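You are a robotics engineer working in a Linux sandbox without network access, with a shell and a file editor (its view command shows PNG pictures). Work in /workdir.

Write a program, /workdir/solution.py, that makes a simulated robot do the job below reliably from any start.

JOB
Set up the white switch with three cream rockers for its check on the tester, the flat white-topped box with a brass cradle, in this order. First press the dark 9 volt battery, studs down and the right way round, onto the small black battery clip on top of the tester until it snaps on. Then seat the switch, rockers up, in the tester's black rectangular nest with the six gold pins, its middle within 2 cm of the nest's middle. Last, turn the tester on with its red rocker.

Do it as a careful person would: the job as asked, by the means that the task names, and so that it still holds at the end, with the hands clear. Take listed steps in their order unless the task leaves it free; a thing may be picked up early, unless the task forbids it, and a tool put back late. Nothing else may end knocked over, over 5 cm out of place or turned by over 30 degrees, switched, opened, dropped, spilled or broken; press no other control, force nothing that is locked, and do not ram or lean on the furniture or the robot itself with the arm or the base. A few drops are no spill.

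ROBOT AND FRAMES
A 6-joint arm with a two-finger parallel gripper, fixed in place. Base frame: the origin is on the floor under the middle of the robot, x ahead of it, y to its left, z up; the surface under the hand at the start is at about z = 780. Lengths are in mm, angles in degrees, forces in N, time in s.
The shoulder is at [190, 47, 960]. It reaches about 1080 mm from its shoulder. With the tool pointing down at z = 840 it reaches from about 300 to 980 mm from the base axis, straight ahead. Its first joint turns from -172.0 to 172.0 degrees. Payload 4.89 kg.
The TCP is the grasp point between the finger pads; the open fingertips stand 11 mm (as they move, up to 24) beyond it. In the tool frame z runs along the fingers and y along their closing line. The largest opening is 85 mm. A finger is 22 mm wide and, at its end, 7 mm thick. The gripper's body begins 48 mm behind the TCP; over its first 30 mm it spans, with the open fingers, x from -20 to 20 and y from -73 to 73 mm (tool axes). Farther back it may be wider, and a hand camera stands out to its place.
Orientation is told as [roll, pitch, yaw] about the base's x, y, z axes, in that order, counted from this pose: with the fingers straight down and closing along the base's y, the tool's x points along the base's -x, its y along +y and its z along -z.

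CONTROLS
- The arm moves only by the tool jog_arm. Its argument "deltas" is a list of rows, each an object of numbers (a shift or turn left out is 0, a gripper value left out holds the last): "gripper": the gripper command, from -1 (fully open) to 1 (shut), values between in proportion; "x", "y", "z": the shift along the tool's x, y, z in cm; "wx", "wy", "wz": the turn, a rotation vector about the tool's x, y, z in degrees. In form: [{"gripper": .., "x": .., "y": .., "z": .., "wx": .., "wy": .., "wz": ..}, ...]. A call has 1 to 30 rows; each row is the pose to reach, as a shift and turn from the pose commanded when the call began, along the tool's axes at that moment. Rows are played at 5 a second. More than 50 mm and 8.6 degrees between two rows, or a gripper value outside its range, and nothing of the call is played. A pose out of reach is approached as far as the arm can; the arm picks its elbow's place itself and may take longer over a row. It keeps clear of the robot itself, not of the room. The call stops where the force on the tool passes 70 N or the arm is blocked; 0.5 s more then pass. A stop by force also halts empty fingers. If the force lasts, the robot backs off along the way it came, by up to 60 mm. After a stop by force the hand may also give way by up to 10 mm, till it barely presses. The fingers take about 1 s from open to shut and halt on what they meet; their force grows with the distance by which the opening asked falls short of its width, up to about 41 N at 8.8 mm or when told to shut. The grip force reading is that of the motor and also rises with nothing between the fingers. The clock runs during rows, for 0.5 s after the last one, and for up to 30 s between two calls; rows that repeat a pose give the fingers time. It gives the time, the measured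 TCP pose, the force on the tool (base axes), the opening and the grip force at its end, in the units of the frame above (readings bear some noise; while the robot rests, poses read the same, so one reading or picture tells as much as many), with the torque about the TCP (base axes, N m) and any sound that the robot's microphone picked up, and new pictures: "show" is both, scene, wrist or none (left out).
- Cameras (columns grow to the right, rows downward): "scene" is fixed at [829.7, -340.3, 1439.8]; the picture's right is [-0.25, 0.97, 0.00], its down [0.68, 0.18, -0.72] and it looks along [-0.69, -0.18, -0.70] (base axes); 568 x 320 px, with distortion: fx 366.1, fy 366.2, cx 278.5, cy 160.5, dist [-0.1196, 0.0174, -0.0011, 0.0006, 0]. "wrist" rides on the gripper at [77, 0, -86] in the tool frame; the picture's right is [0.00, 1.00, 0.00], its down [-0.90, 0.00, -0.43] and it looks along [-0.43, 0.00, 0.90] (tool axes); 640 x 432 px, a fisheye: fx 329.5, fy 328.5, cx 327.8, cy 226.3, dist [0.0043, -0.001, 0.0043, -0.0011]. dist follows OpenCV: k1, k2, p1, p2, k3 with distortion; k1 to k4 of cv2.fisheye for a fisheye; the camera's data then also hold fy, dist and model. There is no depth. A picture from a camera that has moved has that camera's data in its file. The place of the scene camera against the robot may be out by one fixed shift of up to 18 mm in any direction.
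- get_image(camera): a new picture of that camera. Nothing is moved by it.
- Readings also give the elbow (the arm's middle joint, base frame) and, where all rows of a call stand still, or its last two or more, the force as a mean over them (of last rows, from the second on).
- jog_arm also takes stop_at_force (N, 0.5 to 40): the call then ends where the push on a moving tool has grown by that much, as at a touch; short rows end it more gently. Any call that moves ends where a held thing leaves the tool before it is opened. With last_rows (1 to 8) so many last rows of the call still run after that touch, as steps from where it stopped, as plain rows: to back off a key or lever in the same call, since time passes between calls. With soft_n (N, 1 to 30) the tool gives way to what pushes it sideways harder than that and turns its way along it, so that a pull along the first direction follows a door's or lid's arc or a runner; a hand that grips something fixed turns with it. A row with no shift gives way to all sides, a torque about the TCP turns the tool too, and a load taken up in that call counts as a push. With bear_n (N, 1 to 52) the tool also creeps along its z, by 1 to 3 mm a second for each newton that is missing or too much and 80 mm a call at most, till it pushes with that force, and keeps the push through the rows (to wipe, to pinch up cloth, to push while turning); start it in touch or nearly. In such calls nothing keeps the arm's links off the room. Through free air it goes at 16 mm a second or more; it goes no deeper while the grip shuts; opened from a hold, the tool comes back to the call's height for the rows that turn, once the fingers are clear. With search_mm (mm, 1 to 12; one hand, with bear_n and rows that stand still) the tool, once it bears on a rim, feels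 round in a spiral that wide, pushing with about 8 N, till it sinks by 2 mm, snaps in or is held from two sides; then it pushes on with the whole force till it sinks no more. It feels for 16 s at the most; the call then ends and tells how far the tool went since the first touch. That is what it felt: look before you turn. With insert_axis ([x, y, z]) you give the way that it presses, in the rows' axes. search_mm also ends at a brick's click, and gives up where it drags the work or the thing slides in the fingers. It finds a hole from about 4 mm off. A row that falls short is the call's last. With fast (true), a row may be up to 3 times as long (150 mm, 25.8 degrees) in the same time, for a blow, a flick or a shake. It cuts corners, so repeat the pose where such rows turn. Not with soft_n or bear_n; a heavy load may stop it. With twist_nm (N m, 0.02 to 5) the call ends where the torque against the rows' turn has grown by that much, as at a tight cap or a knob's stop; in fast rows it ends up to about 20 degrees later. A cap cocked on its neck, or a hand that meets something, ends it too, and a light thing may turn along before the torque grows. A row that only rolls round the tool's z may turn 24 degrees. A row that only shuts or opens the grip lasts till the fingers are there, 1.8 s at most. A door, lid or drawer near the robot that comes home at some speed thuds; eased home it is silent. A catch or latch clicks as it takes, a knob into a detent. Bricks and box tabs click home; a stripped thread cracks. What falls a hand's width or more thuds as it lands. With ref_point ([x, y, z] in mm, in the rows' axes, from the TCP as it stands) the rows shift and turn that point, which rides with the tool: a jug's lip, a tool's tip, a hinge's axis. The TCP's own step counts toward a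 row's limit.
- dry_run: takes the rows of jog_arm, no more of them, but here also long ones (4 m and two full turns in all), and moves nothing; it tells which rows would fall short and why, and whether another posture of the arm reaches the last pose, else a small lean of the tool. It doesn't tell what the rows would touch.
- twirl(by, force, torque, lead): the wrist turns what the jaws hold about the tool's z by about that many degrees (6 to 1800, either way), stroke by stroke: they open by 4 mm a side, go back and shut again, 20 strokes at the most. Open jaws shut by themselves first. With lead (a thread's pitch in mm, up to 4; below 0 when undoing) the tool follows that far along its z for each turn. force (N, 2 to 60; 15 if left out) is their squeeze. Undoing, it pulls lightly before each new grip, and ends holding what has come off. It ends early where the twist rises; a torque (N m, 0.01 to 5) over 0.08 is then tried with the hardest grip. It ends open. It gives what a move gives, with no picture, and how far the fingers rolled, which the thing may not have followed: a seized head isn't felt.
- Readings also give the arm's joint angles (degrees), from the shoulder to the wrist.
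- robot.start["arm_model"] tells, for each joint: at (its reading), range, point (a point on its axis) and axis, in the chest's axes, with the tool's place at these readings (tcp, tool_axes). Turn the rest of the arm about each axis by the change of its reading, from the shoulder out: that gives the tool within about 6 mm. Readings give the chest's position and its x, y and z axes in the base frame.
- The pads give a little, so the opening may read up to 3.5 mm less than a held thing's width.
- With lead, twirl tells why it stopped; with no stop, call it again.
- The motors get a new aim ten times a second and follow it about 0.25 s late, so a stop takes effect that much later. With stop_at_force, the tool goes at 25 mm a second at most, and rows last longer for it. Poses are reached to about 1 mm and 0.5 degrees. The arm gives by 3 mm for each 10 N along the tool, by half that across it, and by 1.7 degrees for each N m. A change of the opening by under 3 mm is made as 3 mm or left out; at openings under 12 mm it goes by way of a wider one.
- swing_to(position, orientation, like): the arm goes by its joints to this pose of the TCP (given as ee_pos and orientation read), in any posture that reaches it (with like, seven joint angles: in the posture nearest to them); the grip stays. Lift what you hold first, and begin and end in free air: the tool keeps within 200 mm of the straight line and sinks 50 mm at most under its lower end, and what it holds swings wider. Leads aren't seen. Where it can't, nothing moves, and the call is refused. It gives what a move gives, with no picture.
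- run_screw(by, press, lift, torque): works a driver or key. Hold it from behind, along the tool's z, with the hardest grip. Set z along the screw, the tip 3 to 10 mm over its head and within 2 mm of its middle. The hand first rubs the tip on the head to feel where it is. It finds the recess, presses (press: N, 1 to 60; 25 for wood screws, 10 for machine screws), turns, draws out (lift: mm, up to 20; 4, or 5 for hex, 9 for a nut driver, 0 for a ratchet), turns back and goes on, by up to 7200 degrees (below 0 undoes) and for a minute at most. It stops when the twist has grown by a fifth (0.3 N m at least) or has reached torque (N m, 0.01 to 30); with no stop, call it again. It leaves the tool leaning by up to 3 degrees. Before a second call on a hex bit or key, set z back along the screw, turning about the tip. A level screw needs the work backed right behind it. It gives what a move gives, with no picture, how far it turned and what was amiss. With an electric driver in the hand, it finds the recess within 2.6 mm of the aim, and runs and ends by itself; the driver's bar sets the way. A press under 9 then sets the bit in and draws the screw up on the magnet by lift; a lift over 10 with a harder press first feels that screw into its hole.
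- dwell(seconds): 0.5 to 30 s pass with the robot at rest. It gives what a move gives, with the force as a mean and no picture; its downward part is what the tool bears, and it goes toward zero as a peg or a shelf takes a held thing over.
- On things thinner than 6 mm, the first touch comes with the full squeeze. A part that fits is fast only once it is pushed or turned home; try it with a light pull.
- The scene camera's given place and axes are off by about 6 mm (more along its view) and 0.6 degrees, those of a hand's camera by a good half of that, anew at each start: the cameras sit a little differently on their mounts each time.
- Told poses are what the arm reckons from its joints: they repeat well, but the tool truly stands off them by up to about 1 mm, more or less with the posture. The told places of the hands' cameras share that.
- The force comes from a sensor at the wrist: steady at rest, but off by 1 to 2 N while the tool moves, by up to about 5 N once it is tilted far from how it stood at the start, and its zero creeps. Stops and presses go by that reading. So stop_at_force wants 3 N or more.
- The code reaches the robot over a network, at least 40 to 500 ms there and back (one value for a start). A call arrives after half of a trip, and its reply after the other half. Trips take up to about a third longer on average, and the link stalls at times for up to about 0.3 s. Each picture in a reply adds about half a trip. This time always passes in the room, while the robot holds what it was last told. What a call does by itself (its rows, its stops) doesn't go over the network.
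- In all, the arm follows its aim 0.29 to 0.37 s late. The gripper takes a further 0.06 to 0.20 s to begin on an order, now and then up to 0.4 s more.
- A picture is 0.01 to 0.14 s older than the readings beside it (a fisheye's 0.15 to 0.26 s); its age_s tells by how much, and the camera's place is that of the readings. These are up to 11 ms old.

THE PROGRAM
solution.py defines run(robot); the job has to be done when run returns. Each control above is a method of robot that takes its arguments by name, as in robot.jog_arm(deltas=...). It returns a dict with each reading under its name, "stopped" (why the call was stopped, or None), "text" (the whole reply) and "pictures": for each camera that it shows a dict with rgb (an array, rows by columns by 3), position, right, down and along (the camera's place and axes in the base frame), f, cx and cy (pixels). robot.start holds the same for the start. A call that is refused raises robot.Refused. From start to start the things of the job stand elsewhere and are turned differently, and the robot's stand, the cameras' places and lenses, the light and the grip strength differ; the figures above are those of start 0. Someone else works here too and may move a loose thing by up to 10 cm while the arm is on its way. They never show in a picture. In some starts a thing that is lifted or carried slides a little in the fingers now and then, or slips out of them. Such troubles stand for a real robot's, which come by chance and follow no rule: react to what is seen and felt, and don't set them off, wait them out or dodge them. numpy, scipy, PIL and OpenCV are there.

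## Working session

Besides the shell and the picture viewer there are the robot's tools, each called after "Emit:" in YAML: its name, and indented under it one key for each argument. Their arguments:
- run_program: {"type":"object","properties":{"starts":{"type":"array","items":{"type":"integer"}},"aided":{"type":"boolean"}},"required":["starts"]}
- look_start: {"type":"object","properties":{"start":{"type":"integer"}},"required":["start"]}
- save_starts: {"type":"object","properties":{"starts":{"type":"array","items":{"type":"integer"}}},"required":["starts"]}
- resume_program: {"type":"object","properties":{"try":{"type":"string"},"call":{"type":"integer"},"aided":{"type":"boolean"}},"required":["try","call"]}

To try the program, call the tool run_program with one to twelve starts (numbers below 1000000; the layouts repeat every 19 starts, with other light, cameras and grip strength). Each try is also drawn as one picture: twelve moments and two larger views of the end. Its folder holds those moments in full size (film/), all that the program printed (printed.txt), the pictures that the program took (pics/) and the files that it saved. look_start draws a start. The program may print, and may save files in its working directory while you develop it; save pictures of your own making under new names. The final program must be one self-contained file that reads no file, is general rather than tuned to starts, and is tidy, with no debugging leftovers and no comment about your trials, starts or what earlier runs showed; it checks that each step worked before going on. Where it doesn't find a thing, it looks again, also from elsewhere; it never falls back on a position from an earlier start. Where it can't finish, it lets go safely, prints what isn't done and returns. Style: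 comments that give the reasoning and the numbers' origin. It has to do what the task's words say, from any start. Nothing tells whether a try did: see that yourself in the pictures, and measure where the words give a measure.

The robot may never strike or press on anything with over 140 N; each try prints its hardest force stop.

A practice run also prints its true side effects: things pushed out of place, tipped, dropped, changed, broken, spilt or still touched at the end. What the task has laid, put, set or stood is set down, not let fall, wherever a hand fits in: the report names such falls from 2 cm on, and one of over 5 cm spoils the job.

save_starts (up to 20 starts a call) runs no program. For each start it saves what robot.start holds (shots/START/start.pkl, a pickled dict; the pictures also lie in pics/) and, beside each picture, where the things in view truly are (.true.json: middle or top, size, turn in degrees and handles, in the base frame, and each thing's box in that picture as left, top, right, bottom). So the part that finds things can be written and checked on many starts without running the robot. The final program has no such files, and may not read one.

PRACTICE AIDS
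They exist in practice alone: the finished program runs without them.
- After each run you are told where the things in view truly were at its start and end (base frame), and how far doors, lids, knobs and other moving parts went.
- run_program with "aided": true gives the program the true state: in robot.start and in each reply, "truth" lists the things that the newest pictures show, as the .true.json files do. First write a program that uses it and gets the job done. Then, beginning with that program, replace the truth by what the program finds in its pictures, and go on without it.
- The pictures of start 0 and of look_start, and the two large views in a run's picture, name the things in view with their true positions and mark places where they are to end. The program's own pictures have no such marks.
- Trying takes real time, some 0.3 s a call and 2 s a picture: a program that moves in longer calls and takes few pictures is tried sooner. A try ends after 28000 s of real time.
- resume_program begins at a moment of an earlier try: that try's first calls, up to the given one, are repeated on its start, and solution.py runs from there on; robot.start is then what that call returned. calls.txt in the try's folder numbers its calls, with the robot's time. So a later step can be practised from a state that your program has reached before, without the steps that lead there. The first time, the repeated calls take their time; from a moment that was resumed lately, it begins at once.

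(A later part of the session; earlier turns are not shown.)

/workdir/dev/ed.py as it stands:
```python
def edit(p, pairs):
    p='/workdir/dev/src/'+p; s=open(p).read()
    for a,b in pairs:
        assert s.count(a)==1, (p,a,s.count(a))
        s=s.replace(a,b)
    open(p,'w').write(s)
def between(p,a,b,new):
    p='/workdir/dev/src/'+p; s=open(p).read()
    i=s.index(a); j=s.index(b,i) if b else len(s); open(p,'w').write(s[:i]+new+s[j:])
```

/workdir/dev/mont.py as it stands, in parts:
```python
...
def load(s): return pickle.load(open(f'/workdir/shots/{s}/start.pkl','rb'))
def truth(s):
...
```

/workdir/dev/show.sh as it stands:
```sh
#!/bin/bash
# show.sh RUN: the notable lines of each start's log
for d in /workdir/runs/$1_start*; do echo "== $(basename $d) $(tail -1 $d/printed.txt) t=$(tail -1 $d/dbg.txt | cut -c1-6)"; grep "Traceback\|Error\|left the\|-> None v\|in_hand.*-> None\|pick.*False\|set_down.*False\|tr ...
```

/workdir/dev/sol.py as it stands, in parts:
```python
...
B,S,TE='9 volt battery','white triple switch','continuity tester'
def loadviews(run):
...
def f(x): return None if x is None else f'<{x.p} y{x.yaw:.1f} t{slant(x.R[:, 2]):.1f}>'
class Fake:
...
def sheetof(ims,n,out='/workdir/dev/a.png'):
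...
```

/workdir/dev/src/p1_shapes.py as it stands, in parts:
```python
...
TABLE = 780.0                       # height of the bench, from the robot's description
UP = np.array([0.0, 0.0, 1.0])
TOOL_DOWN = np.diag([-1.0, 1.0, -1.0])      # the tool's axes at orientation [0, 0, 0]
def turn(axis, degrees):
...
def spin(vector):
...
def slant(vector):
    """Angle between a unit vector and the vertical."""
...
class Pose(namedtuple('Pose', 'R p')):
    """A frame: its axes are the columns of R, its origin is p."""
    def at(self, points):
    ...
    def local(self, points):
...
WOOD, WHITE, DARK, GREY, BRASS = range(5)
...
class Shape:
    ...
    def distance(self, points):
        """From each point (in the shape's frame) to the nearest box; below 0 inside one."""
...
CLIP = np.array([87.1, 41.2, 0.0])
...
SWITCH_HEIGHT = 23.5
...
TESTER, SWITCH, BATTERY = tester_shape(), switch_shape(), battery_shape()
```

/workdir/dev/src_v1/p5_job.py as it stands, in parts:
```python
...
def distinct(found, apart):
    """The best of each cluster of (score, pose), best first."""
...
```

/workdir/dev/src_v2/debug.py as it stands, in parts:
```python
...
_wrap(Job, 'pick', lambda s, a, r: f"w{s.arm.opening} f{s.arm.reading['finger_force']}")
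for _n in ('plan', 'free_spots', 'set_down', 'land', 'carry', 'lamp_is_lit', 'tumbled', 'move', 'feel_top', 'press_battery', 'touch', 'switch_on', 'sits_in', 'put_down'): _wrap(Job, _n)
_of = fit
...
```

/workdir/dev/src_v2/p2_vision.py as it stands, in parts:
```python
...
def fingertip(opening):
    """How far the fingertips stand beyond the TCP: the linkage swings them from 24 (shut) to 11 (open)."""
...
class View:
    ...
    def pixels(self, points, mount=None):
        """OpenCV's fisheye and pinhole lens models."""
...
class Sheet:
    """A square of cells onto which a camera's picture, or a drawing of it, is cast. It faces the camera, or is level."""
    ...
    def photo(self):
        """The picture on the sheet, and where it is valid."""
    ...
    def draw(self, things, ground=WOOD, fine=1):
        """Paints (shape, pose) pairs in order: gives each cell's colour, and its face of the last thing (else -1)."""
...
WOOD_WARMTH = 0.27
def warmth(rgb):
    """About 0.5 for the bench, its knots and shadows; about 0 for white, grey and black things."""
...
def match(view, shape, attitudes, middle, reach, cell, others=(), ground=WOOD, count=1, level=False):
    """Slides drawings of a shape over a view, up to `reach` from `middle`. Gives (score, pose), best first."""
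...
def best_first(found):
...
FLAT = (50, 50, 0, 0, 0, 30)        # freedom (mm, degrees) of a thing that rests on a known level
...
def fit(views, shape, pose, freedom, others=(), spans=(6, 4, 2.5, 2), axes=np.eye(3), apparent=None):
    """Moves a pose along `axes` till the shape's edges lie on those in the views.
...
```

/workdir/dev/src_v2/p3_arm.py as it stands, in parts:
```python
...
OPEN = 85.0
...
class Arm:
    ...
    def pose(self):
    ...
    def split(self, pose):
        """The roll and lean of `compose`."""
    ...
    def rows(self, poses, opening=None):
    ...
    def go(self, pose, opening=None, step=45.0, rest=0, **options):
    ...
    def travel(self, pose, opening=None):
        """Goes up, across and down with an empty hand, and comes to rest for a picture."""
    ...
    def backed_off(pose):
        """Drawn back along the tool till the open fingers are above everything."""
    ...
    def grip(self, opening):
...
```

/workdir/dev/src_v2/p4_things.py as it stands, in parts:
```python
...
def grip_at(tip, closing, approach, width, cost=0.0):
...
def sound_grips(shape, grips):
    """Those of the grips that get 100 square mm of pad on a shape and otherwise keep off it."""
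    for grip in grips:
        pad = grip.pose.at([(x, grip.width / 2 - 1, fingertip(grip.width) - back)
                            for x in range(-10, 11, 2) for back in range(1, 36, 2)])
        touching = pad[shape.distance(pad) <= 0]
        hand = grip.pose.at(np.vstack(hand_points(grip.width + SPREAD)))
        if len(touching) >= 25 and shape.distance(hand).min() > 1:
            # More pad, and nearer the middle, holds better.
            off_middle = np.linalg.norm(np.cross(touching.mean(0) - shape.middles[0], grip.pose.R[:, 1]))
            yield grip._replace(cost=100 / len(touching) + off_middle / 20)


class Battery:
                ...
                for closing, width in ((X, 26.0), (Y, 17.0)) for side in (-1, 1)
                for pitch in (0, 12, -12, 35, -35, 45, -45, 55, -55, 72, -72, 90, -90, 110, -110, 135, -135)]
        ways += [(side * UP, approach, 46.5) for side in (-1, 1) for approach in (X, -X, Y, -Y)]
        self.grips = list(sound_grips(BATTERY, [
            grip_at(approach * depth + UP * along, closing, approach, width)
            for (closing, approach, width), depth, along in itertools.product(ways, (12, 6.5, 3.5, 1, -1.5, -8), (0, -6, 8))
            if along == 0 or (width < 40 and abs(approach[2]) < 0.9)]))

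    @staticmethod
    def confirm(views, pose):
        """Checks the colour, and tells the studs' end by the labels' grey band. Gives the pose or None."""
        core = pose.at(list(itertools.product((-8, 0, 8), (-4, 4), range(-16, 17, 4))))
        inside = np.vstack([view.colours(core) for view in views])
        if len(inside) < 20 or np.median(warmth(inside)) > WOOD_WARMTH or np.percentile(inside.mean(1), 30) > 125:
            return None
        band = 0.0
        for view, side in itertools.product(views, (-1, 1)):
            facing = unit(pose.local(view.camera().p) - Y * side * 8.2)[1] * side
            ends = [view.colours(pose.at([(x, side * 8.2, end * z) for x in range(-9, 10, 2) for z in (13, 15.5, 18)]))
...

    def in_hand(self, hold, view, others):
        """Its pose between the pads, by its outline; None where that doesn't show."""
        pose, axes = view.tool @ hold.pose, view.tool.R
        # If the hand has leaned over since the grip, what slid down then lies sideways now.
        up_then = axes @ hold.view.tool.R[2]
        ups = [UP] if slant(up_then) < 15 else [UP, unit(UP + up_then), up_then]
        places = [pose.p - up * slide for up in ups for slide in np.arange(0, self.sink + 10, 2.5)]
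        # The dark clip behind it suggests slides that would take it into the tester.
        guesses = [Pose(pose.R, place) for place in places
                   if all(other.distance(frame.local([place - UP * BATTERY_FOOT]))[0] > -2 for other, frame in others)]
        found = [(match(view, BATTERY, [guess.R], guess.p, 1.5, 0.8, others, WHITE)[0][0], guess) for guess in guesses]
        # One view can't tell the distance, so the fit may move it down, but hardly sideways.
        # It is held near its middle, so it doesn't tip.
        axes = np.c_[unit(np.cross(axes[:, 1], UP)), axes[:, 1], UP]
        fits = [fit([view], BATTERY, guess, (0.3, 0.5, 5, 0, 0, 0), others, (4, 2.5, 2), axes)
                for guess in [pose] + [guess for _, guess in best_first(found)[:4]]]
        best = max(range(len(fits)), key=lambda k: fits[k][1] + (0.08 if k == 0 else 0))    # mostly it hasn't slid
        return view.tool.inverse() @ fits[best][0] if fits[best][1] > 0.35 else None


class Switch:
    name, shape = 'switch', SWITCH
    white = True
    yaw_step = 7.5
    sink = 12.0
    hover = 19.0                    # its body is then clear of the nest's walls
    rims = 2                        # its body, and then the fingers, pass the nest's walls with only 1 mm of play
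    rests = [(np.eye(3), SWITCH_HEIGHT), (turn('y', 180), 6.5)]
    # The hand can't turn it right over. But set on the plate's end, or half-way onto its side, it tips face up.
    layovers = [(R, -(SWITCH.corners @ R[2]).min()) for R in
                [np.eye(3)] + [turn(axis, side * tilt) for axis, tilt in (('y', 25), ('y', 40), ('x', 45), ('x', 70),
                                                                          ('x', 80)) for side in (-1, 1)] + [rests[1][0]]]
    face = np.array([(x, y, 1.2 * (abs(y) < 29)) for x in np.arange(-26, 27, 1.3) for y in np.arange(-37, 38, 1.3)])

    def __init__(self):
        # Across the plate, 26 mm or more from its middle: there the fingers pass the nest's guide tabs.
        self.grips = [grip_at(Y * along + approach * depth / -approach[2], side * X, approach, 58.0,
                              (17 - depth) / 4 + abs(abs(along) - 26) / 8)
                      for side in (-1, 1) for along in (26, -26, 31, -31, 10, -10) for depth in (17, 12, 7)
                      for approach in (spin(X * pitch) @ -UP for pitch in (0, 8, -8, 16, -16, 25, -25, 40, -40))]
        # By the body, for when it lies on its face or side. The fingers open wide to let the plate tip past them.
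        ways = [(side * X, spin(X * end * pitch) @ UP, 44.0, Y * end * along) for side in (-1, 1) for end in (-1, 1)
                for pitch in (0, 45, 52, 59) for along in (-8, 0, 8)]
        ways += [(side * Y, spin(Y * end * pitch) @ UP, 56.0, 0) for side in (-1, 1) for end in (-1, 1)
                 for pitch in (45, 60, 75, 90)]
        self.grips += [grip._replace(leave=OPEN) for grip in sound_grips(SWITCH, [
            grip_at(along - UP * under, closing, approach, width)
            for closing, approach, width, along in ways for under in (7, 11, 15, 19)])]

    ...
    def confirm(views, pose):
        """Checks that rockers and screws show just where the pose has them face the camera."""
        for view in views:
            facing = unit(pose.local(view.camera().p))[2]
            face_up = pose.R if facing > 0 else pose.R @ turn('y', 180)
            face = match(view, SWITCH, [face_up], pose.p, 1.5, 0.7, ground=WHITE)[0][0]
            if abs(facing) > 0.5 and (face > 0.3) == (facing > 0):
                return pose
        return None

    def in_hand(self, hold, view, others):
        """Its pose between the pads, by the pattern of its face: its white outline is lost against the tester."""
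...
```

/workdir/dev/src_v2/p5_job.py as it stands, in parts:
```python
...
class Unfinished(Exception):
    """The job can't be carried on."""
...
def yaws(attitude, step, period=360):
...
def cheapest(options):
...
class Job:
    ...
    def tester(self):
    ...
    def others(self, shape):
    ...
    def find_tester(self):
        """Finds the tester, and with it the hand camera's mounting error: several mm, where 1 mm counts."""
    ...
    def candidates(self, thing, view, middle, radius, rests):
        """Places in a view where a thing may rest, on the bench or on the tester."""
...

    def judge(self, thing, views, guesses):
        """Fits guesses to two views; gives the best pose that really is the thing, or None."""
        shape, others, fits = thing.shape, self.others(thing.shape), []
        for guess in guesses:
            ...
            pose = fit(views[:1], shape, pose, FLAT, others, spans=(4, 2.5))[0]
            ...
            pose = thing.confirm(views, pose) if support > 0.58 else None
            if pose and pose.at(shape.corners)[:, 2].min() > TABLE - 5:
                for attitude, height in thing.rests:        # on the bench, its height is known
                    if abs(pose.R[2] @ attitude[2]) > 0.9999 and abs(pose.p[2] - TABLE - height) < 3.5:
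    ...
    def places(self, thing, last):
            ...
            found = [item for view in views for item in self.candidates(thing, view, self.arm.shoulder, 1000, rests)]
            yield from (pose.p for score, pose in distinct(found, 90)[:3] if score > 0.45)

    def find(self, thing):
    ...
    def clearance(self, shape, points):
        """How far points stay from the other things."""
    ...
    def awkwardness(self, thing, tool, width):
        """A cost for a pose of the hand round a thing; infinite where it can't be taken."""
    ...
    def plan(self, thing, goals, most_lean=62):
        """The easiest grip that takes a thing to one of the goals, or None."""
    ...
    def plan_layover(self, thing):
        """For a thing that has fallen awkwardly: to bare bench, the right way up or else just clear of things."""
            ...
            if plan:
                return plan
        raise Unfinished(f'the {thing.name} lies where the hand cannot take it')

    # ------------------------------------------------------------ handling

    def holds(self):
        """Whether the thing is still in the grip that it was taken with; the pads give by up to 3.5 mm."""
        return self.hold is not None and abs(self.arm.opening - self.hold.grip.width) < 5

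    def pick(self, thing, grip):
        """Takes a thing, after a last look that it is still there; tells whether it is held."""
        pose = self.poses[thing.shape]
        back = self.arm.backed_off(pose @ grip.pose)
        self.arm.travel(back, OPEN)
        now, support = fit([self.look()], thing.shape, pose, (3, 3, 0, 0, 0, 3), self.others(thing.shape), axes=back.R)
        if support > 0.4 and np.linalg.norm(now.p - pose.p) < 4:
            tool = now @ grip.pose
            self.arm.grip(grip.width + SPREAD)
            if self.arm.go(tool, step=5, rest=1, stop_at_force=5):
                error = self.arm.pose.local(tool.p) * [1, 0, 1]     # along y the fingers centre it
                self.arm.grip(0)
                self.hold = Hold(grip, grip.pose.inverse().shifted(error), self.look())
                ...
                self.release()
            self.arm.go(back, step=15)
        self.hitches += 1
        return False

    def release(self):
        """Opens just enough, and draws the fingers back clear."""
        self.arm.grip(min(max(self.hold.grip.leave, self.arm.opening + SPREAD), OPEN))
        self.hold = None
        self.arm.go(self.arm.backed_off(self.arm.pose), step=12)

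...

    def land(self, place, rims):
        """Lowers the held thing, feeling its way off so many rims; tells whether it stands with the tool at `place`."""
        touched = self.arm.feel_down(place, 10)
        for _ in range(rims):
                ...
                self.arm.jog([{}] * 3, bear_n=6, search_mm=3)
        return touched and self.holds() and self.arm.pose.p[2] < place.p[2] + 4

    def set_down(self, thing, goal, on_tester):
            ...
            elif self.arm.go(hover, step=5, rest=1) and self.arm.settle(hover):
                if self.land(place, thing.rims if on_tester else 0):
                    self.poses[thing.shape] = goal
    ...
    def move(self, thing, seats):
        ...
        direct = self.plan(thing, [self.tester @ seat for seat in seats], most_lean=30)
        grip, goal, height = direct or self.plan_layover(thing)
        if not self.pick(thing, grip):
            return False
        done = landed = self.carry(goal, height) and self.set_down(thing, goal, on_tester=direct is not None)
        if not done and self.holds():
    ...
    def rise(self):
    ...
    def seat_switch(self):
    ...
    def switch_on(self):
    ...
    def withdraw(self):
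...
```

```bash
cd /workdir/dev; python - <<'E'
from ed import *
edit('p4_things.py', [
("""    rests = [(np.eye(3), SWITCH_HEIGHT), (turn('y', 180), 6.5)]""",
 """    rests = [(np.eye(3), SWITCH_HEIGHT), (turn('y', 180), 7.5), (turn('y', 49), 25.0)]  # on its rockers, on a long edge"""),
("""        ways = [(side * X, spin(X * end * pitch) @ UP, 44.0, Y * end * along) for side in (-1, 1) for end in (-1, 1)
                for pitch in (0, 45, 52, 59) for along in (-8, 0, 8)]""",
"""        ways = [(side * X, spin(X * end * pitch) @ UP, 42.0, Y * end * along) for side in (-1, 1) for end in (-1, 1)
                for pitch in (0, 45, 52, 59) for along in (-8, 0, 8)]"""),
("for under in (7, 11, 15, 19)])]", "for under in (7, 11, 13.5, 15, 17, 19)])]"),
("if len(touching) >= 25 and", "if len(touching) >= 15 and"),
("get 100 square mm of pad", "get 60 square mm of pad"),
])
between('p4_things.py', '''        """Checks that rockers and screws''', '''    def in_hand(self, hold, view, others):
        """Its pose between the pads, by the pattern''', '''        """Checks that the side which the pose turns to the camera shows its pattern, and not the other side's."""
        for view in views:
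            score, flipped = (match(view, SWITCH, [R], pose.p, 1.5, 0.7, ground=WHITE)[0][0]
                              for R in (pose.R, pose.R @ turn('y', 180)))
            if score > max(flipped, 0.3):
                return pose
        return None

''')
edit('p5_job.py', [
("""            if pose and pose.at(shape.corners)[:, 2].min() > TABLE - 5:
""", """            if pose and self.is_possible(shape, pose):
"""),
("""    def judge(self, thing, views, guesses):""", '''    def is_possible(self, shape, pose):
        """Whether a pose keeps a thing out of the bench and the tester, give or take 5 mm."""
        points = pose.at(shape.corners)
        return min(points[:, 2].min() - TABLE, TESTER.distance(self.tester.local(points)).min()) > -5

    def judge(self, thing, views, guesses):'''),
("""    def land(self, place, rims):
        \"\"\"Lowers the held thing, feeling its way off so many rims; tells whether it stands with the tool at `place`.\"\"\"
""", """    def land(self, place, rims):
        \"\"\"Lowers the held thing, feeling its way off so many rims. Gives how far over `place` the tool then stands.\"\"\"
"""),
("        return touched and self.holds() and self.arm.pose.p[2] < place.p[2] + 4\n", "        return self.arm.pose.p[2] - place.p[2] if touched and self.holds() else np.inf\n"),
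("if self.land(place, thing.rims if on_tester else 0):", "if self.land(place, thing.rims * on_tester) < (4 if on_tester else 8):"),
])
E
cat > y2.py <<'E'
from sol import *
sw=Switch(); print(len(sw.grips), len(Battery().grips))
def tp(t):
    return t['centre'],t['yaw'],t['tilt']
def test(run,a,b,place=None):
    V=loadviews(run); j=Job(Fake()); j.poses={k:p for k,p in V[b].poses.items() if k is not SWITCH}
    t=V[b].truth[S]; place=np.array(t['centre'],float) if place is None else np.array(place,float)
    t0=time.time(); found=j.candidates(sw,V[a],place,130,sw.rests); t1=time.time()
    print(run,a,b,tp(t),'%.1fs'%(t1-t0))
    for score,best in distinct(found,40)[:3]:
        g=[pose for _, pose in best_first(found) if np.linalg.norm((pose.p - best.p)[:2]) < 40][:6]
        r=j.judge(sw,[V[a],V[b]],g); print('  %.2f'%score,f(best),'->',f(r), r and [(round(match(v, SWITCH, [r.R], r.p, 1.5, 0.7, ground=WHITE)[0][0],2),round(match(v, SWITCH, [r.R@turn('y',180)], r.p, 1.5, 0.7, ground=WHITE)[0][0],2)) for v in (V[a],V[b])], r and round(fit([V[a],V[b]],SWITCH,r,FLAT,j.others(SWITCH),spans=())[1],2))
if __name__=='__main__':
    test('018_start15',37,38); test('018_start15',43,44); test('018_start15',48,49); test('018_start14',31,32); test('018_start14',36,37); test('018_start14',43,44)
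    test('015_start3',25,26); test('015_start3',47,48); test('015_start10',38,39); test('015_start9',32,33)
E
python y2.py
```

```text
428 1062
018_start15 37 38 ([387.0, -591.0, 798.0], 67.0, 180) 23.6s
  0.88 <[ 388.2 -592.2  787.5] y-112.5 t180.0> -> <[ 387.7 -592.   787.5] y-113.4 t180.0> [(0.94, 0.17), (0.87, 0.17)] 0.75
  0.46 <[ 523.1 -550.2  841. ] y-37.5 t49.0> -> None None None
  0.37 <[ 530.6 -477.8  856. ] y-22.5 t49.0> -> None None None
018_start15 43 44 ([363.0, -592.0, 799.0], -161.0, 49) 23.3s
  0.81 <[ 371.4 -590.8  805. ] y15.0 t49.0> -> <[ 370.9 -590.6  804.5] y18.1 t48.0> [(0.57, 0.25), (0.57, 0.12)] 0.93
  0.40 <[ 520.4 -551.2  841. ] y-37.5 t49.0> -> None None None
  0.33 <[ 464.6 -510.8  823.5] y-127.5 t180.0> -> None None None
018_start15 48 49 ([363.0, -592.0, 799.0], -161.0, 49) 40.1s
  0.50 <[ 370.2 -592.   805. ] y15.0 t49.0> -> <[ 370.8 -590.7  805. ] y18.9 t49.0> [(0.22, 0.14), (0.6, 0.21)] 0.8
  0.31 <[ 206.1 -577.6  805. ] y-52.5 t49.0> -> None None None
  0.31 <[ 476.7 -514.8  841. ] y-142.5 t49.0> -> None None None
018_start14 31 32 ([506.0, -609.0, 798.0], 90.0, 180) 25.7s
  0.86 <[ 506.  -609.   787.5] y-90.0 t180.0> -> <[ 506.5 -609.7  787.5] y-90.8 t180.0> [(0.94, 0.17), (0.83, 0.06)] 0.7
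  0.43 <[ 509.6 -702.1  803.5] y7.5 t0.0> -> None None None
  0.36 <[ 564.4 -488.2  841. ] y-67.5 t49.0> -> None None None
018_start14 36 37 ([506.0, -611.0, 798.0], 89.0, 180) 24.7s
  0.86 <[ 507.2 -611.   787.5] y-90.0 t180.0> -> <[ 506.7 -611.4  787.5] y-91.1 t180.0> [(0.91, 0.21), (0.89, 0.19)] 0.63
  0.45 <[ 496.4 -456.7  841. ] y112.5 t49.0> -> None None None
  0.39 <[ 508.4 -707.5  787.5] y180.0 t180.0> -> None None None
018_start14 43 44 ([390.0, -644.0, 792.0], 127.0, 0) 5.8s
  0.97 <[ 391.2 -644.   803.5] y127.5 t0.0> -> <[ 390.4 -644.2  803.5] y126.5 t0.0> [(0.73, 0.22), (0.66, 0.17)] 0.87
  0.30 <[ 505.8 -692.6  805. ] y0.0 t49.0> -> None None None
  0.29 <[ 451.8 -517.4  805. ] y22.5 t49.0> -> None None None
015_start3 25 26 ([433.0, -787.0, 792.0], 177.0, 0) 24.6s
  0.85 <[ 431.8 -788.2  803.5] y0.0 t0.0> -> <[ 432.6 -786.9  803.5] y-3.3 t0.0> [(0.65, 0.27), (0.68, 0.16)] 0.83
  0.34 <[ 575.2 -895.6  805. ] y82.5 t49.0> -> None None None
  0.33 <[ 372.3 -935.3  787.5] y180.0 t180.0> -> None None None
015_start3 47 48 ([402.0, -649.0, 828.0], -96.0, 0) 25.0s
  0.61 <[ 402.  -649.   839.5] y82.5 t0.0> -> <[ 402.3 -648.5  839.5] y84.0 t0.0> [(0.65, 0.19), (0.71, 0.18)] 0.82
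  0.42 <[ 433.2 -538.3  841. ] y-7.5 t49.0> -> None None None
  0.37 <[ 362.5 -579.5  856. ] y172.5 t49.0> -> None None None
015_start10 38 39 ([514.0, -463.0, 828.0], -110.0, 0) 24.4s
  0.57 <[ 514.  -464.2  839.5] y67.5 t0.0> -> <[ 514.2 -463.9  839.5] y70.1 t0.0> [(0.67, 0.28), (0.77, 0.23)] 0.79
  0.40 <[ 520.  -539.4  856. ] y-15.0 t49.0> -> None None None
  0.39 <[ 474.4 -547.   841. ] y-22.5 t49.0> -> None None None
015_start9 32 33 ([616.0, -581.0, 828.0], -72.0, 0) 24.5s
  0.48 <[ 617.2 -581.   839.5] y105.0 t0.0> -> <[ 616.2 -580.3  839.5] y108.4 t0.0> [(0.6, 0.2), (0.72, 0.2)] 0.8
  0.48 <[ 590.8 -447.4  856. ] y15.0 t49.0> -> None None None
  0.39 <[ 499.4 -435.4  856. ] y90.0 t49.0> -> None None None
```

```bash
cd /workdir/dev; cat > y3.py <<'E'
from sol import *
sw=Switch()
V=loadviews('018_start15')
j=Job(Fake(15)); j.poses={k:p for k,p in V[44].poses.items() if k is not SWITCH}
j.wide_views=[V[43],V[45]]
j.free_spots=lambda near,room:[np.array(p,float) for p in ([367,-597.2,780],[277,-567.2,780],[427,-627.2,780])]
for (R,h),name in zip(sw.rests[1:],('down','side')):
    for yaw in range(0,360 if name=='side' else 180,30):
        j.poses[SWITCH]=Pose(turn('z',yaw)@R,np.array([371,-590.6,TABLE+h])); t=time.time()
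        try:
            p=j.plan_layover(sw); tool=j.poses[SWITCH]@p.grip.pose
            print(name,yaw,'w',p.grip.width,'tcp',p.grip.pose.p,'a',p.grip.pose.R[:,2],'cost %.1f'%p.grip.cost,'lean %.0f -> %.0f'%(slant(-tool.R[:,2]),slant(-(p.goal@p.grip.pose).R[:,2])),'goal up',p.goal.R[2].round(2).tolist(),'%.1fs'%(time.time()-t))
        except Unfinished as e: print(name,yaw,e)
E
python y3.py
```

```text
down 0 w 42.0 tcp [  0.   15.4 -28.9] a [ 0.  -0.7  0.7] cost 7.1 lean 45 -> 55 goal up [0.0, 0.98, 0.17] 0.3s
down 30 w 42.0 tcp [ -0.    9.1 -26.9] a [ 0.  -0.8  0.6] cost 6.0 lean 52 -> 48 goal up [0.0, 0.98, 0.17] 0.4s
down 60 w 42.0 tcp [  0.   26.6 -26.2] a [ 0.  -0.9  0.5] cost 7.5 lean 59 -> 51 goal up [0.0, 0.94, 0.34] 0.3s
down 90 w 42.0 tcp [  0.   26.6 -26.2] a [ 0.  -0.9  0.5] cost 7.5 lean 59 -> 51 goal up [0.0, 0.94, 0.34] 0.3s
down 120 w 42.0 tcp [  0.   18.6 -26.2] a [ 0.  -0.9  0.5] cost 7.1 lean 59 -> 51 goal up [0.0, 0.94, 0.34] 0.3s
down 150 w 42.0 tcp [ -0.  -15.4 -28.9] a [0.  0.7 0.7] cost 7.1 lean 45 -> 55 goal up [0.0, -0.98, 0.17] 0.3s
side 0 w 56.0 tcp [-19.9   0.  -17. ] a [1. 0. 0.] cost 1.9 lean 41 -> 50 goal up [-0.64, 0.0, 0.77] 0.9s
side 30 w 56.0 tcp [-19.9   0.  -17. ] a [1. 0. 0.] cost 1.9 lean 41 -> 50 goal up [-0.64, 0.0, 0.77] 0.9s
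side 60 w 56.0 tcp [-19.9   0.  -17. ] a [1. 0. 0.] cost 1.9 lean 41 -> 50 goal up [-0.64, 0.0, 0.77] 0.9s
side 90 the switch lies where the hand cannot take it
side 120 the switch lies where the hand cannot take it
side 150 the switch lies where the hand cannot take it
side 180 the switch lies where the hand cannot take it
side 210 the switch lies where the hand cannot take it
side 240 the switch lies where the hand cannot take it
side 270 the switch lies where the hand cannot take it
side 300 w 56.0 tcp [-19.9   0.  -17. ] a [1. 0. 0.] cost 1.9 lean 41 -> 50 goal up [-0.64, 0.0, 0.77] 1.0s
side 330 w 56.0 tcp [-19.9   0.  -17. ] a [1. 0. 0.] cost 1.9 lean 41 -> 50 goal up [-0.64, 0.0, 0.77] 1.0s
```

```bash
cd /workdir/dev; python - <<'E'
from ed import *
between('p4_things.py', "    # The hand can't turn it right over.", "    face = np.array(", '''    # The hand can't turn it right over. But set on the plate's end, it tips face up.
    layovers = [(R, -(SWITCH.corners @ R[2]).min()) for R in
                [np.eye(3)] + [turn('x', side * tilt) for tilt in (45, 60, 70, 80) for side in (-1, 1)]] + [rests[1]]
''')
between('p4_things.py', "        # By the body, for when", "    @staticmethod\n    def confirm(views, pose):\n        \"\"\"Checks that the side", '''        # By the body, for when it lies on its face. The fingers open wide to let the plate tip past them.
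        self.grips += [grip._replace(leave=OPEN) for grip in sound_grips(SWITCH, [
            grip_at(Y * along - UP * under, side * X, spin(X * pitch) @ UP, 42.0) for side in (-1, 1)
            for pitch in (0, 45, -45, 52, -52, 59, -59) for along in (-8, 0, 8) for under in (7, 13.5, 15, 17)])]

''')
edit('p5_job.py', [
("""                return plan
        raise Unfinished(f'the {thing.name} lies where the hand cannot take it')
""", """                return plan
        return None

    def plan_shove(self, thing):
        \"\"\"For a thing that no grip can take: a stroke of the shut fingers through its top 10 mm.\"\"\"
        pose, options = self.poses[thing.shape], []
        outline = pose.at(thing.shape.samples)
        top = outline[outline[:, 2] > outline[:, 2].max() - 10]
        middle = np.r_[top[:, :2].mean(0), top[:, 2].min() + fingertip(0)]
        for R, side in itertools.product(yaws(TOOL_DOWN, 15), (-1, 1)):
            way = side * R[:, 1]
            contact = np.min((top - middle) @ way) - 7      # a fingertip's thickness
            stroke = [Pose(R, middle + way * (contact + along)) for along in range(-12, 29, 10)]
            # Best is a push that tips it the right way up, and takes it away from the other things.
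            merit = min(self.clearance(thing.shape, outline + 25 * way), 20) / 5 - 4 * way @ pose.R[:, 2]
            options.append((max(self.awkwardness(thing, tool, 0) for tool in stroke) - merit, stroke))
        options = cheapest(options)
        if not options:
            raise Unfinished(f'the {thing.name} lies where the hand cannot get at it')
        return options[3 * self.hitches % len(options)][1]
"""),
("""        grip, goal, height = direct or self.plan_layover(thing)
        if not self.pick(thing, grip):
            return False
""", """        plan = direct or self.plan_layover(thing)
        if plan is None:
            self.shove(self.plan_shove(thing))
        if plan is None or not self.pick(thing, plan.grip):
            self.hitches += 1
            return False
        _, goal, height = plan
"""),
("""            self.arm.go(back, step=15)
        self.hitches += 1
        return False
""", """            self.arm.go(back, step=15)
        return False

    def shove(self, stroke):
        self.arm.travel(self.arm.backed_off(stroke[0]), 0)
        if self.arm.go(stroke[0], step=5, stop_at_force=4):
            self.arm.go(stroke[-1], step=4, stop_at_force=5)
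        self.rise()
"""),
])
edit('debug.py', [("'set_down', 'land',", "'set_down', 'land', 'plan_shove',")])
E
cat >> y3.py <<'E'
E
sed -i 's/p=j.plan_layover(sw); tool/p=j.plan_layover(sw)\n            if p is None:\n                s=j.plan_shove(sw); print(name,yaw,"shove",heading(s[-1].p-s[0].p).round(),s[0].p,s[-1].p); continue\n            tool/' y3.py; python y3.py; sed -i 's/free_spots\\|INJECT/plan_shove\\|free_spots\\|INJECT/' show.sh
```

```text
down 0 w 42.0 tcp [  0.   15.4 -28.9] a [ 0.  -0.7  0.7] cost 7.1 lean 45 -> 55 goal up [0.0, 0.98, 0.17] 0.2s
down 30 w 42.0 tcp [ -0.    9.1 -26.9] a [ 0.  -0.8  0.6] cost 6.0 lean 52 -> 48 goal up [0.0, 0.98, 0.17] 0.4s
down 60 w 42.0 tcp [  0.   26.6 -26.2] a [ 0.  -0.9  0.5] cost 7.5 lean 59 -> 51 goal up [0.0, 0.94, 0.34] 0.3s
down 90 w 42.0 tcp [  0.   26.6 -26.2] a [ 0.  -0.9  0.5] cost 7.5 lean 59 -> 51 goal up [0.0, 0.94, 0.34] 0.3s
down 120 w 42.0 tcp [  0.   18.6 -26.2] a [ 0.  -0.9  0.5] cost 7.1 lean 59 -> 51 goal up [0.0, 0.94, 0.34] 0.3s
down 150 w 42.0 tcp [  0.  -15.4 -28.9] a [0.  0.7 0.7] cost 7.1 lean 45 -> 55 goal up [0.0, -0.98, 0.17] 0.3s
side 0 shove 180.0 [ 381.6 -590.6  841. ] [ 341.6 -590.6  841. ]
side 30 shove -150.0 [ 380.2 -585.3  841. ] [ 345.5 -605.3  841. ]
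side 60 shove -120.0 [ 376.3 -581.5  841. ] [ 356.3 -616.1  841. ]
side 90 shove -90.0 [ 371. -580.  841.] [ 371. -620.  841.]
side 120 shove -60.0 [ 365.7 -581.4  841. ] [ 385.7 -616.1  841. ]
side 150 shove -30.0 [ 361.9 -585.3  841. ] [ 396.5 -605.3  841. ]
side 180 shove 0.0 [ 360.4 -590.6  841. ] [ 400.4 -590.6  841. ]
side 210 shove 30.0 [ 361.8 -595.9  841. ] [ 396.5 -575.9  841. ]
side 240 shove 60.0 [ 365.7 -599.7  841. ] [ 385.7 -565.1  841. ]
side 270 shove 90.0 [ 371.  -601.2  841. ] [ 371.  -561.2  841. ]
side 300 shove 120.0 [ 376.3 -599.8  841. ] [ 356.3 -565.1  841. ]
side 330 shove 150.0 [ 380.1 -595.9  841. ] [ 345.5 -575.9  841. ]
```

```bash
cd /workdir/dev; cat > y4.py <<'E'
from sol import *
b=Battery()
ims=[]
for run in ('018_start17','018_start16','018_start15'):
    n=int(run.split('start')[1]); V=loadviews(run); fk=Fake(n); j=Job(fk)
    j.mount[:]=V[6].mount; j.poses={k:p for k,p in V[7].poses.items()}
    views=j.wide_views[:1]+[V[0],V[2]]
    import json
    true=[t for t in json.load(open(f'/workdir/shots/{n}/pics/000_scene.true.json'))['things']+json.load(open(f'/workdir/shots/{n}/pics/000_wrist.true.json'))['things'] if t['name']==B][0]['centre']
    print(run,true,list(j.poses))
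    for v in views:
        fo=j.candidates(b,v,j.arm.shoulder,1000,b.rests[:1])
        print('  ',[(round(s,2),p.p[:2].round().tolist()) for s,p in distinct(fo,90)[:4]], 'true:',max([s for s,p in fo if np.linalg.norm(p.p[:2]-true[:2])<25]+[0]))
        im=v.rgb[...,::-1].copy()
        for s,p in distinct(fo,90)[:3]: cv2.circle(im,tuple(v.pixels(p.p).astype(int)),12,(255,0,255),1)
        cv2.circle(im,tuple(v.pixels(np.array(true)).astype(int)),16,(0,255,0),1)
        ims.append(cv2.resize(im,(560,360)))
sheetof(ims,3)
E
python y4.py
```

```text
018_start17 [200.0, -480.0, 803.0] [<sol.Shape object at 0x7f03ecf97620>, <sol.Shape object at 0x7f03ec204550>]
   [(0.58, [947.0, -628.0]), (0.53, [855.0, -577.0]), (0.53, [230.0, -641.0]), (0.52, [223.0, -469.0])] true: 0
   [(0.56, [887.0, -621.0]), (0.43, [778.0, -591.0]), (0.33, [338.0, -275.0]), (0.31, [521.0, -391.0])] true: 0
   [(0.47, [24.0, -269.0]), (0.43, [803.0, -633.0]), (0.41, [437.0, -271.0]), (0.39, [-73.0, -269.0])] true: 0
018_start16 [250.0, -530.0, 803.0] [<sol.Shape object at 0x7f03ecf97620>, <sol.Shape object at 0x7f03ec204550>]
   [(0.79, [-41.0, -661.0]), (0.74, [-35.0, -764.0]), (0.73, [243.0, -510.0]), (0.54, [915.0, -683.0])] true: 0.7264466881752014
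   [(0.48, [909.0, -704.0]), (0.32, [396.0, -309.0]), (0.29, [509.0, -486.0]), (0.27, [274.0, -317.0])] true: 0
   [(0.39, [44.0, -317.0]), (0.38, [321.0, -678.0]), (0.36, [358.0, -314.0]), (0.36, [576.0, -765.0])] true: 0
018_start15 [300.0, -530.0, 803.0] [<sol.Shape object at 0x7f03ecf97620>, <sol.Shape object at 0x7f03ec204550>]
   [(0.67, [31.0, -680.0]), (0.63, [322.0, -520.0]), (0.51, [161.0, 95.0]), (0.5, [958.0, -684.0])] true: 0.6324893832206726
   [(0.42, [921.0, -695.0]), (0.4, [517.0, -478.0]), (0.38, [300.0, -330.0]), (0.34, [420.0, -315.0])] true: 0
   [(0.38, [631.0, -764.0]), (0.37, [85.0, -314.0]), (0.37, [-134.0, -317.0]), (0.34, [-39.0, -316.0])] true: 0.18078042566776276
```

View /workdir/dev/a.png

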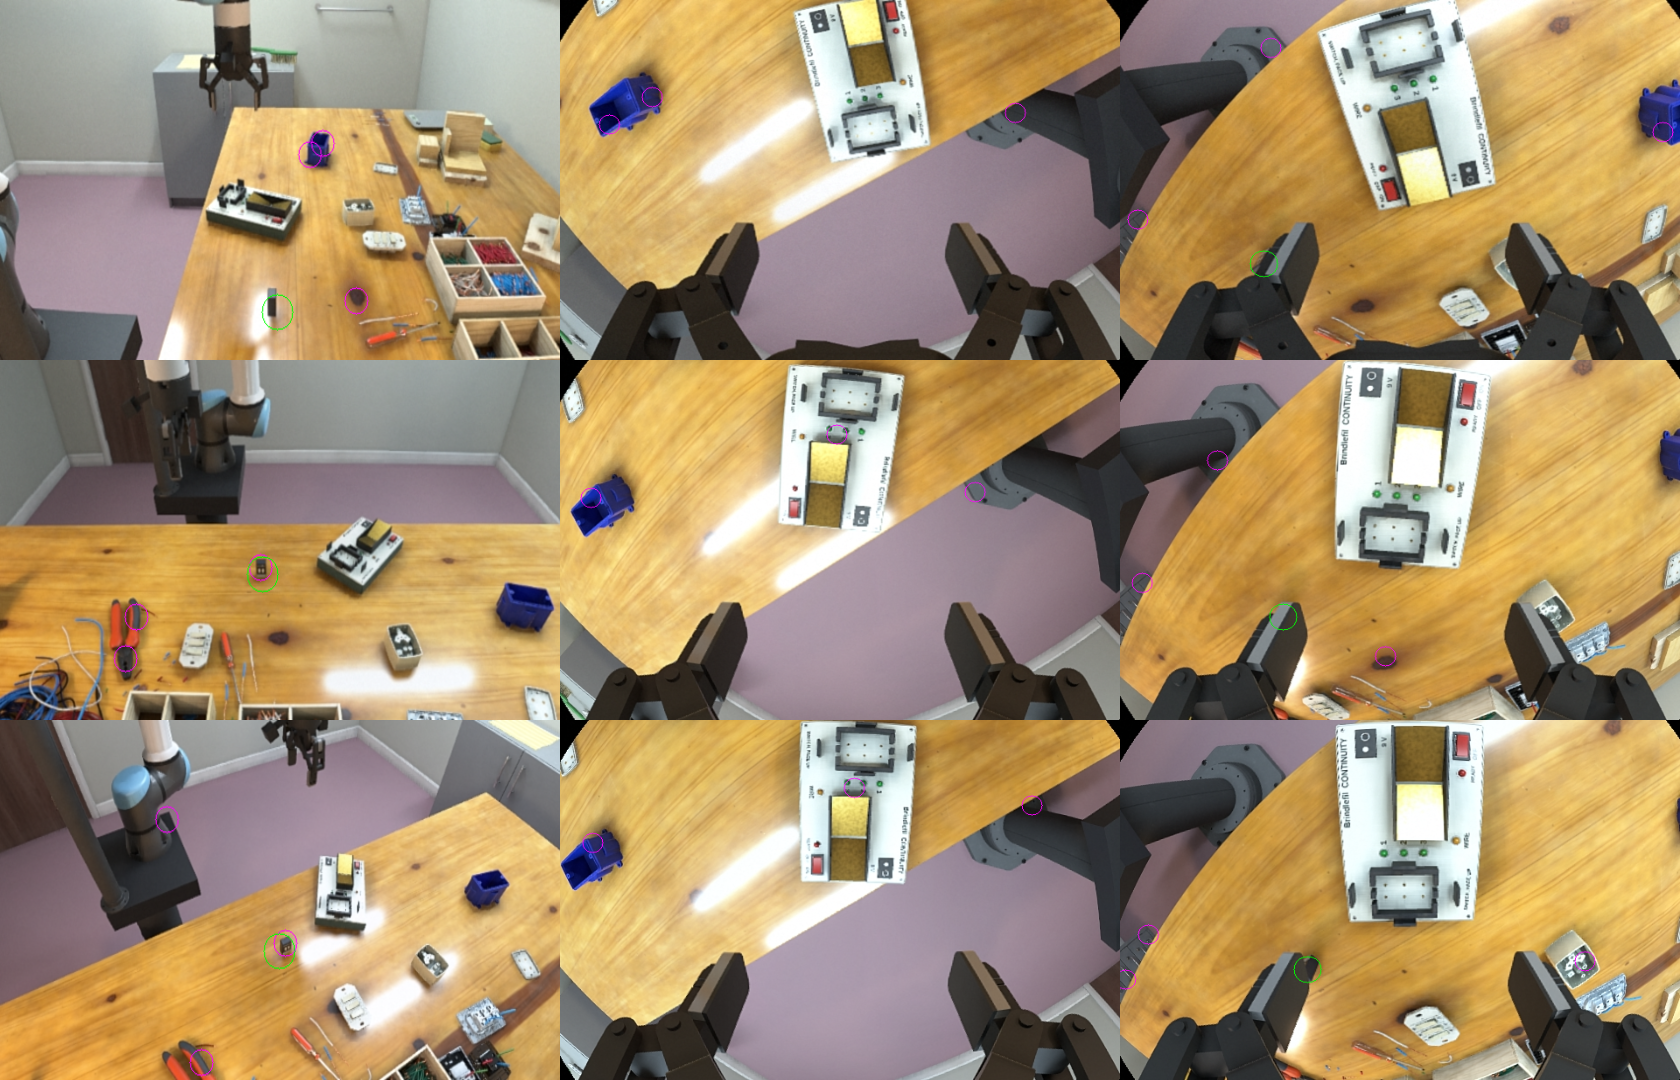

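```bash
cd /workdir/dev; cat > y5.py <<'E'
from sol import *
import json
b,sw=Battery(),Switch(); R={}
for n in range(29):
    fk=Fake(n); j=Job(fk)
    T={t['name']:t for k in ('scene','wrist') for t in json.load(open(f'/workdir/shots/{n}/pics/000_{k}.true.json'))['things']}
    te=T[TE]; j.poses[TESTER]=Pose(turn('z',te['yaw']),np.r_[te['centre'][:2],816.])
    for th,nm in ((b,B),(sw,S)):
        if nm not in T: continue
        v=j.wide_views[0]; rows=[]
        for s,p in distinct(j.candidates(th,v,j.arm.shoulder,1000,th.rests[:1]),40)[:25]:
            sh=Sheet(v,p.p,np.abs(th.shape.corners).max()+25,1.5); body=(sh.draw([(th.shape,p)])[1]>=0).astype(np.uint8)
            d=cv2.distanceTransform(1-body,cv2.DIST_L2,3)*1.5; rgb,ok=sh.photo(); w=warmth(rgb)>WOOD_WARMTH
            ring=(d>6)&(d<16)&(ok>0); ins=(cv2.erode(body,np.ones((3,3),np.uint8))>0)&(ok>0)
            rows.append((s,w[ring].mean() if ring.any() else 0,w[ins].mean() if ins.any() else 1,np.linalg.norm((p.p-j.tester.p)[:2]),np.linalg.norm(p.p[:2]-T[nm]['centre'][:2])<55))
        R[n,nm]=np.array(rows)
pickle.dump(R,open('y5.pkl','wb'))
E
python y5.py; cat > y6.py <<'E'
import pickle,numpy as np
R=pickle.load(open('y5.pkl','rb'))
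for nm in ('9 volt battery','white triple switch'):
  for a,b,c in ((0,0,0),(0.3,0,0),(0.3,0.3,0),(0.5,0.5,0),(0,0,1/2000),(0.3,0.3,1/2000),(0.4,0.4,1/3000)):
    out=[];mar=[]
    for (n,k),r in R.items():
        if k!=nm: continue
        m=r[:,0]+a*(r[:,1]-1)-b*r[:,2]-c*r[:,3]; o=np.argsort(-m); t=np.flatnonzero(r[o,4])
        out.append(t[0] if len(t) else 99); mar.append(m[o][t[0]] if len(t) else 0)
    print(nm[:6],a,b,round(c,5),' '.join(map(str,out)),'min merit %.2f'%min(mar))
E
python y6.py
```

```text
Traceback (most recent call last):
  File "/workdir/dev/y5.py", line 5, in <module>
    fk=Fake(n); j=Job(fk)
  File "/workdir/dev/sol.py", line 20, in __init__
    def __init__(s,n=1): s.start=pickle.load(open(f'/workdir/shots/{n}/start.pkl','rb'))
                                             ~~~~^^^^^^^^^^^^^^^^^^^^^^^^^^^^^^^^^^^^^^
FileNotFoundError: [Errno 2] No such file or directory: '/workdir/shots/19/start.pkl'
Traceback (most recent call last):
  File "/workdir/dev/y6.py", line 2, in <module>
    R=pickle.load(open('y5.pkl','rb'))
                  ~~~~^^^^^^^^^^^^^^^
FileNotFoundError: [Errno 2] No such file or directory: 'y5.pkl'
```

```bash
cd /workdir/dev; ls ../shots | tr '\n' ' '; sed -i 's/for n in range(29)/for n in range(19)/' y5.py; python y5.py; python y6.py
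```

```text
0 1 10 11 12 13 14 15 16 17 18 2 3 4 5 6 7 8 9 9 volt 0 0 0 0 0 0 12 0 3 0 0 0 0 0 0 0 1 2 3 0 min merit 0.39
9 volt 0.3 0 0 0 0 0 14 0 6 0 1 0 0 0 0 0 1 2 8 0 min merit 0.12
9 volt 0.3 0.3 0 0 0 0 10 0 4 0 0 0 0 0 0 0 1 2 5 0 min merit 0.12
9 volt 0.5 0.5 0 0 0 0 11 0 6 0 0 0 0 0 0 0 1 2 10 0 min merit -0.05
9 volt 0 0 0.0005 0 0 0 3 0 1 0 0 0 0 0 0 0 0 0 0 0 min merit 0.30
9 volt 0.3 0.3 0.0005 0 0 0 4 0 3 0 0 0 0 0 0 0 0 0 3 0 min merit 0.04
9 volt 0.4 0.4 0.00033 0 0 0 7 0 3 0 0 0 0 0 0 0 1 0 3 0 min merit -0.02
white  0 0 0 0 0 0 0 0 0 0 0 0 0 0 0 0 0 0 0 0 0 0 min merit 0.48
white  0.3 0 0 0 0 0 0 0 0 0 0 0 0 1 0 0 0 0 0 0 0 0 min merit 0.32
white  0.3 0.3 0 0 0 0 0 0 0 0 0 0 0 1 0 0 0 0 0 0 0 0 min merit 0.32
white  0.5 0.5 0 0 0 0 0 0 0 0 1 0 0 1 0 0 0 0 0 0 0 0 min merit 0.16
white  0 0 0.0005 0 0 0 0 0 0 0 0 0 0 0 0 0 0 0 0 0 0 0 min merit 0.34
white  0.3 0.3 0.0005 0 0 0 0 0 0 0 0 0 0 1 0 0 0 0 0 0 0 0 min merit 0.17
white  0.4 0.4 0.00033 0 0 0 0 0 0 0 0 0 0 1 0 0 0 0 0 0 0 0 min merit 0.14
```

```bash
cd /workdir/dev; python - <<'E'
from ed import *
edit('p5_job.py', [
("""            yield from (pose.p for score, pose in distinct(found, 90)[:3] if score > 0.45)
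""", """            # Clutter matches small, distant images well too, so places near the tester go first.
            found = [(score - np.linalg.norm(pose.p - self.tester.p) / 2000, pose) for score, pose in found if score > 0.45]
            yield from (pose.p for _, pose in distinct(found, 90)[:3])
"""),
])
E
cat > e3.py <<'E'


def experiment(robot):
    base = _pk.load(open('/workdir/shots/15/start.pkl', 'rb'))
    r = robot.jog_arm(deltas=[{'z': -4}, {'z': -8}, {'z': -8}], show='both')
    class R:
        Refused = robot.Refused; start = {**base, **r}
        def __getattr__(s, n): return getattr(robot, n)
    job = Job(R())
    job.find_tester()
    job.poses[BATTERY] = job.tester @ Pose(np.eye(3), CLIP + UP * 27)
    job.seat_switch(); job.switch_on(); job.withdraw()
E
./build.sh src/debug.py e3.py; awk '$2>=305 && $2<=313' ../runs/018_start15/calls.txt
```

```text
1501 ../solution.py
167 305.3 s jog_arm
168 306.8 s jog_arm
169 309.1 s jog_arm
170 310.2 s jog_arm
171 312.7 s jog_arm
172 312.8 s get_image
```

Emit:
resume_program:
  try: "018_start15"
  call: 170
  aided: true

```text
start 15: the program ran to its end; ended at 509 s after 61 calls; force stops 0; side effects: none; picture: runs/019_start15/film.png
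truly, at the start (base frame, mm): continuity tester middle [528.0, -455.0, 810.0], turned 54.0 degrees; white triple switch middle [369.0, -734.0, 792.0], turned 177.0 degrees; tester nest top [481.0, -508.0, 816.0], turned 54.0 degrees; tester power switch middle [615.0, -414.0, 819.0], turned to -7.0 degrees (shut -7.0, open 7.0); 9 volt battery middle [300.0, -530.0, 803.0], turned 180.0 degrees
truly, at the end (base frame, mm): continuity tester middle [528.0, -455.0, 810.0], turned 55.0 degrees; white triple switch middle [481.0, -508.0, 828.0], turned -126.0 degrees; tester nest top [481.0, -508.0, 816.0], turned 55.0 degrees; tester power switch middle [615.0, -414.0, 819.0], turned to 7.0 degrees (shut -7.0, open 7.0); white switch second rocker middle [481.0, -508.0, 840.0], turned to 7.0 degrees (shut -7.0, open 7.0); white switch first rocker middle [497.0, -519.0, 840.0], turned to -7.0 degrees (shut -7.0, open 7.0); white switch third rocker middle [466.0, -497.0, 840.0], turned to 7.0 degrees (shut -7.0, open 7.0); 9 volt battery middle [545.0, -360.0, 841.0], turned 55.0 degrees; cream surface socket middle [608.0, -749.0, 800.0], turned -174.0 degrees
truly, parts that move: tester power switch turns from -7 (shut) to 7 (open) degrees: -7 at the start, -7 to 7 on the way, 7 at the end; white switch third rocker turns from -7 (shut) to 7 (open) degrees: 7 at the start, 6.8 to 7 on the way, 7 at the end; white switch second rocker turns from -7 (shut) to 7 (open) degrees: 7 at the start, 6.9 to 7 on the way, 7 at the end; white switch first rocker turns from -7 (shut) to 7 (open) degrees: -7 at the start, -7 to -6.7 on the way, -7 at the end; pliers handle turns from 0 (shut) to 30 (open) degrees: 0 at the start, 0 to 0 on the way, 0 at the end; live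 terminal screw turns from 0 (shut) to 540 (open) degrees: 0 at the start, 0 to 0 on the way, 0 at the end; earth terminal screw turns from 0 (shut) to 540 (open) degrees: 0 at the start, 0 to 0 on the way, 0 at the end; neutral terminal screw turns from 0 (shut) to 540 (open) degrees: 0 at the start, 0 to 0 on the way, 0 at the end
```

```bash
cd /workdir/runs; grep -v "track_tester\|pattern\|plan switch -> None" 019_start15/dbg.txt | cut -c1-230
```

```text
338.8  calibrate <[ 549.9 -444.9  816. ] y50.0 t0.0> -> True [-1.5, 1.33, 8.94, -0.12, 0.39, 0.22] <[ 528.5 -455.2  816. ] y54.9 t0.0> TRUE [528.0, -455.0, 810.0] y55.0 t0 [780.0, 840.0] [4.5s]
412.9      judge [0.89, 0.89, 0.23, 0.79] <[ 370.7 -590.5  805. ] y18.8 t49.0>
412.9   inspect switch [ 372.6 -590.3  805. ] None -> <[ 370.7 -590.5  805. ] y18.8 t49.0> v7 [25.3s]
412.9  find switch -> None <[ 370.7 -590.5  805. ] y18.8 t49.0>TRUE [363.0, -592.0, 799.0] y-161.0 t49 [769.0, 829.0] [62.9s]
416.0   free_spots [ 370.7 -590.5  805. ] 70.00 -> ([ 229.7 -641.5  780. ],[ 244.7 -461.5  780. ],[ 229.7 -536.5  780. ])  
416.0   plan_shove switch -> (<[ 382.8 -588.5  841. ] y105.0 t180.0>,<[ 373.2 -591.1  841. ] y105.0 t180.0>,<[ 363.5 -593.7  841. ] y105.0 t180.0>)  
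428.6  move switch -> False  [1.7s]
457.2      judge [0.91, 0.73, 0.33, 0.24, 0.29, 0.22, 0.91] <[ 341.4 -600.1  803.5] y21.2 t0.0>
457.2   inspect switch [ 370.7 -590.5  805. ] <[ 370.7 -590.5  805. ] y18.8 t49.0> -> <[ 341.4 -600.1  803.5] y21.2 t0.0> v10 [25.6s]
457.2  find switch -> None <[ 341.4 -600.1  803.5] y21.2 t0.0>TRUE [341.0, -600.0, 792.0] y-159.0 t0 [780.0, 805.0] [25.6s]
457.2   plan switch -> Plan(w58.0 tcp[ 0.  31.   2.6] a[ 0.  0. -1.] goal<[ 480.7 -507.6  839.5] y54.7 t0.0> h878)  
472.3   pick switch grip58.0 -> True w58.0 f39.3 
476.0   carry <[ 480.7 -507.6  839.5] y54.7 t0.0> 878.50 -> True  
476.0    in_hand  view13 -> <[-31.5   0.    2.2] y90.0 t179.9> moved <[ 0.  -0.2  0.3] y0.0 t0.1> world <[ 480.5 -508.   878.3] y54.5 t0.3> TRUE [480.0, -509.0, 867.0] y-126.0 t0 [854.0, 879.0] 
479.0    in_hand  view14 -> <[-31.4   0.    2.5] y90.0 t179.9> moved <[ 0.  -0.2 -0. ] y0.0 t0.1> world <[ 481.4 -507.7  858.9] y54.5 t0.3> TRUE [481.0, -508.0, 847.0] y-126.0 t0 [835.0, 860.0] 
484.8        jog {'stop_at_force': 4} [455.9, -489.5, 842.5] F [0.9, -0.2, 0.1] w 58.0  stopped in row 7: the force on the tool changed by as much a 
484.8    land <[ 455.7 -489.5  842. ] y144.7 t179.9> 2 -> 0.50  
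484.8   set_down switch <[ 480.7 -507.6  839.5] y54.7 t0.0> -> True  [2.0s]
487.7  move switch -> True  [2.9s]
494.4      judge [0.83] <[ 481.7 -508.2  839.1] y54.0 t0.0>
494.4   inspect switch [ 481.3 -507.6  839.5] <[ 481.3 -507.6  839.5] y54.7 t0.0> -> <[ 481.7 -508.2  839.1] y54.0 t0.0> v16 
494.4  find switch -> None <[ 481.7 -508.2  839.1] y54.0 t0.0>TRUE [481.0, -508.0, 828.0] y-126.0 t0 [816.0, 841.0] 
494.4  sits_in switch <[-70.    8.   23.5] y0.0 t0.0> 4 4 -> True  
503.5       jog {'stop_at_force': 4} [623.2, -407.4, 845.1] F [0.1, -0.2, 0.3] w 0.0 HEARD click stopped in row 8: the force on the tool changed by as much a 
503.5   touch [ 621.9 -407.2  821. ] 144.42 -> True  
506.3   lamp_is_lit -> True  
506.3  switch_on -> None  
506.3  put_down -> None  
```

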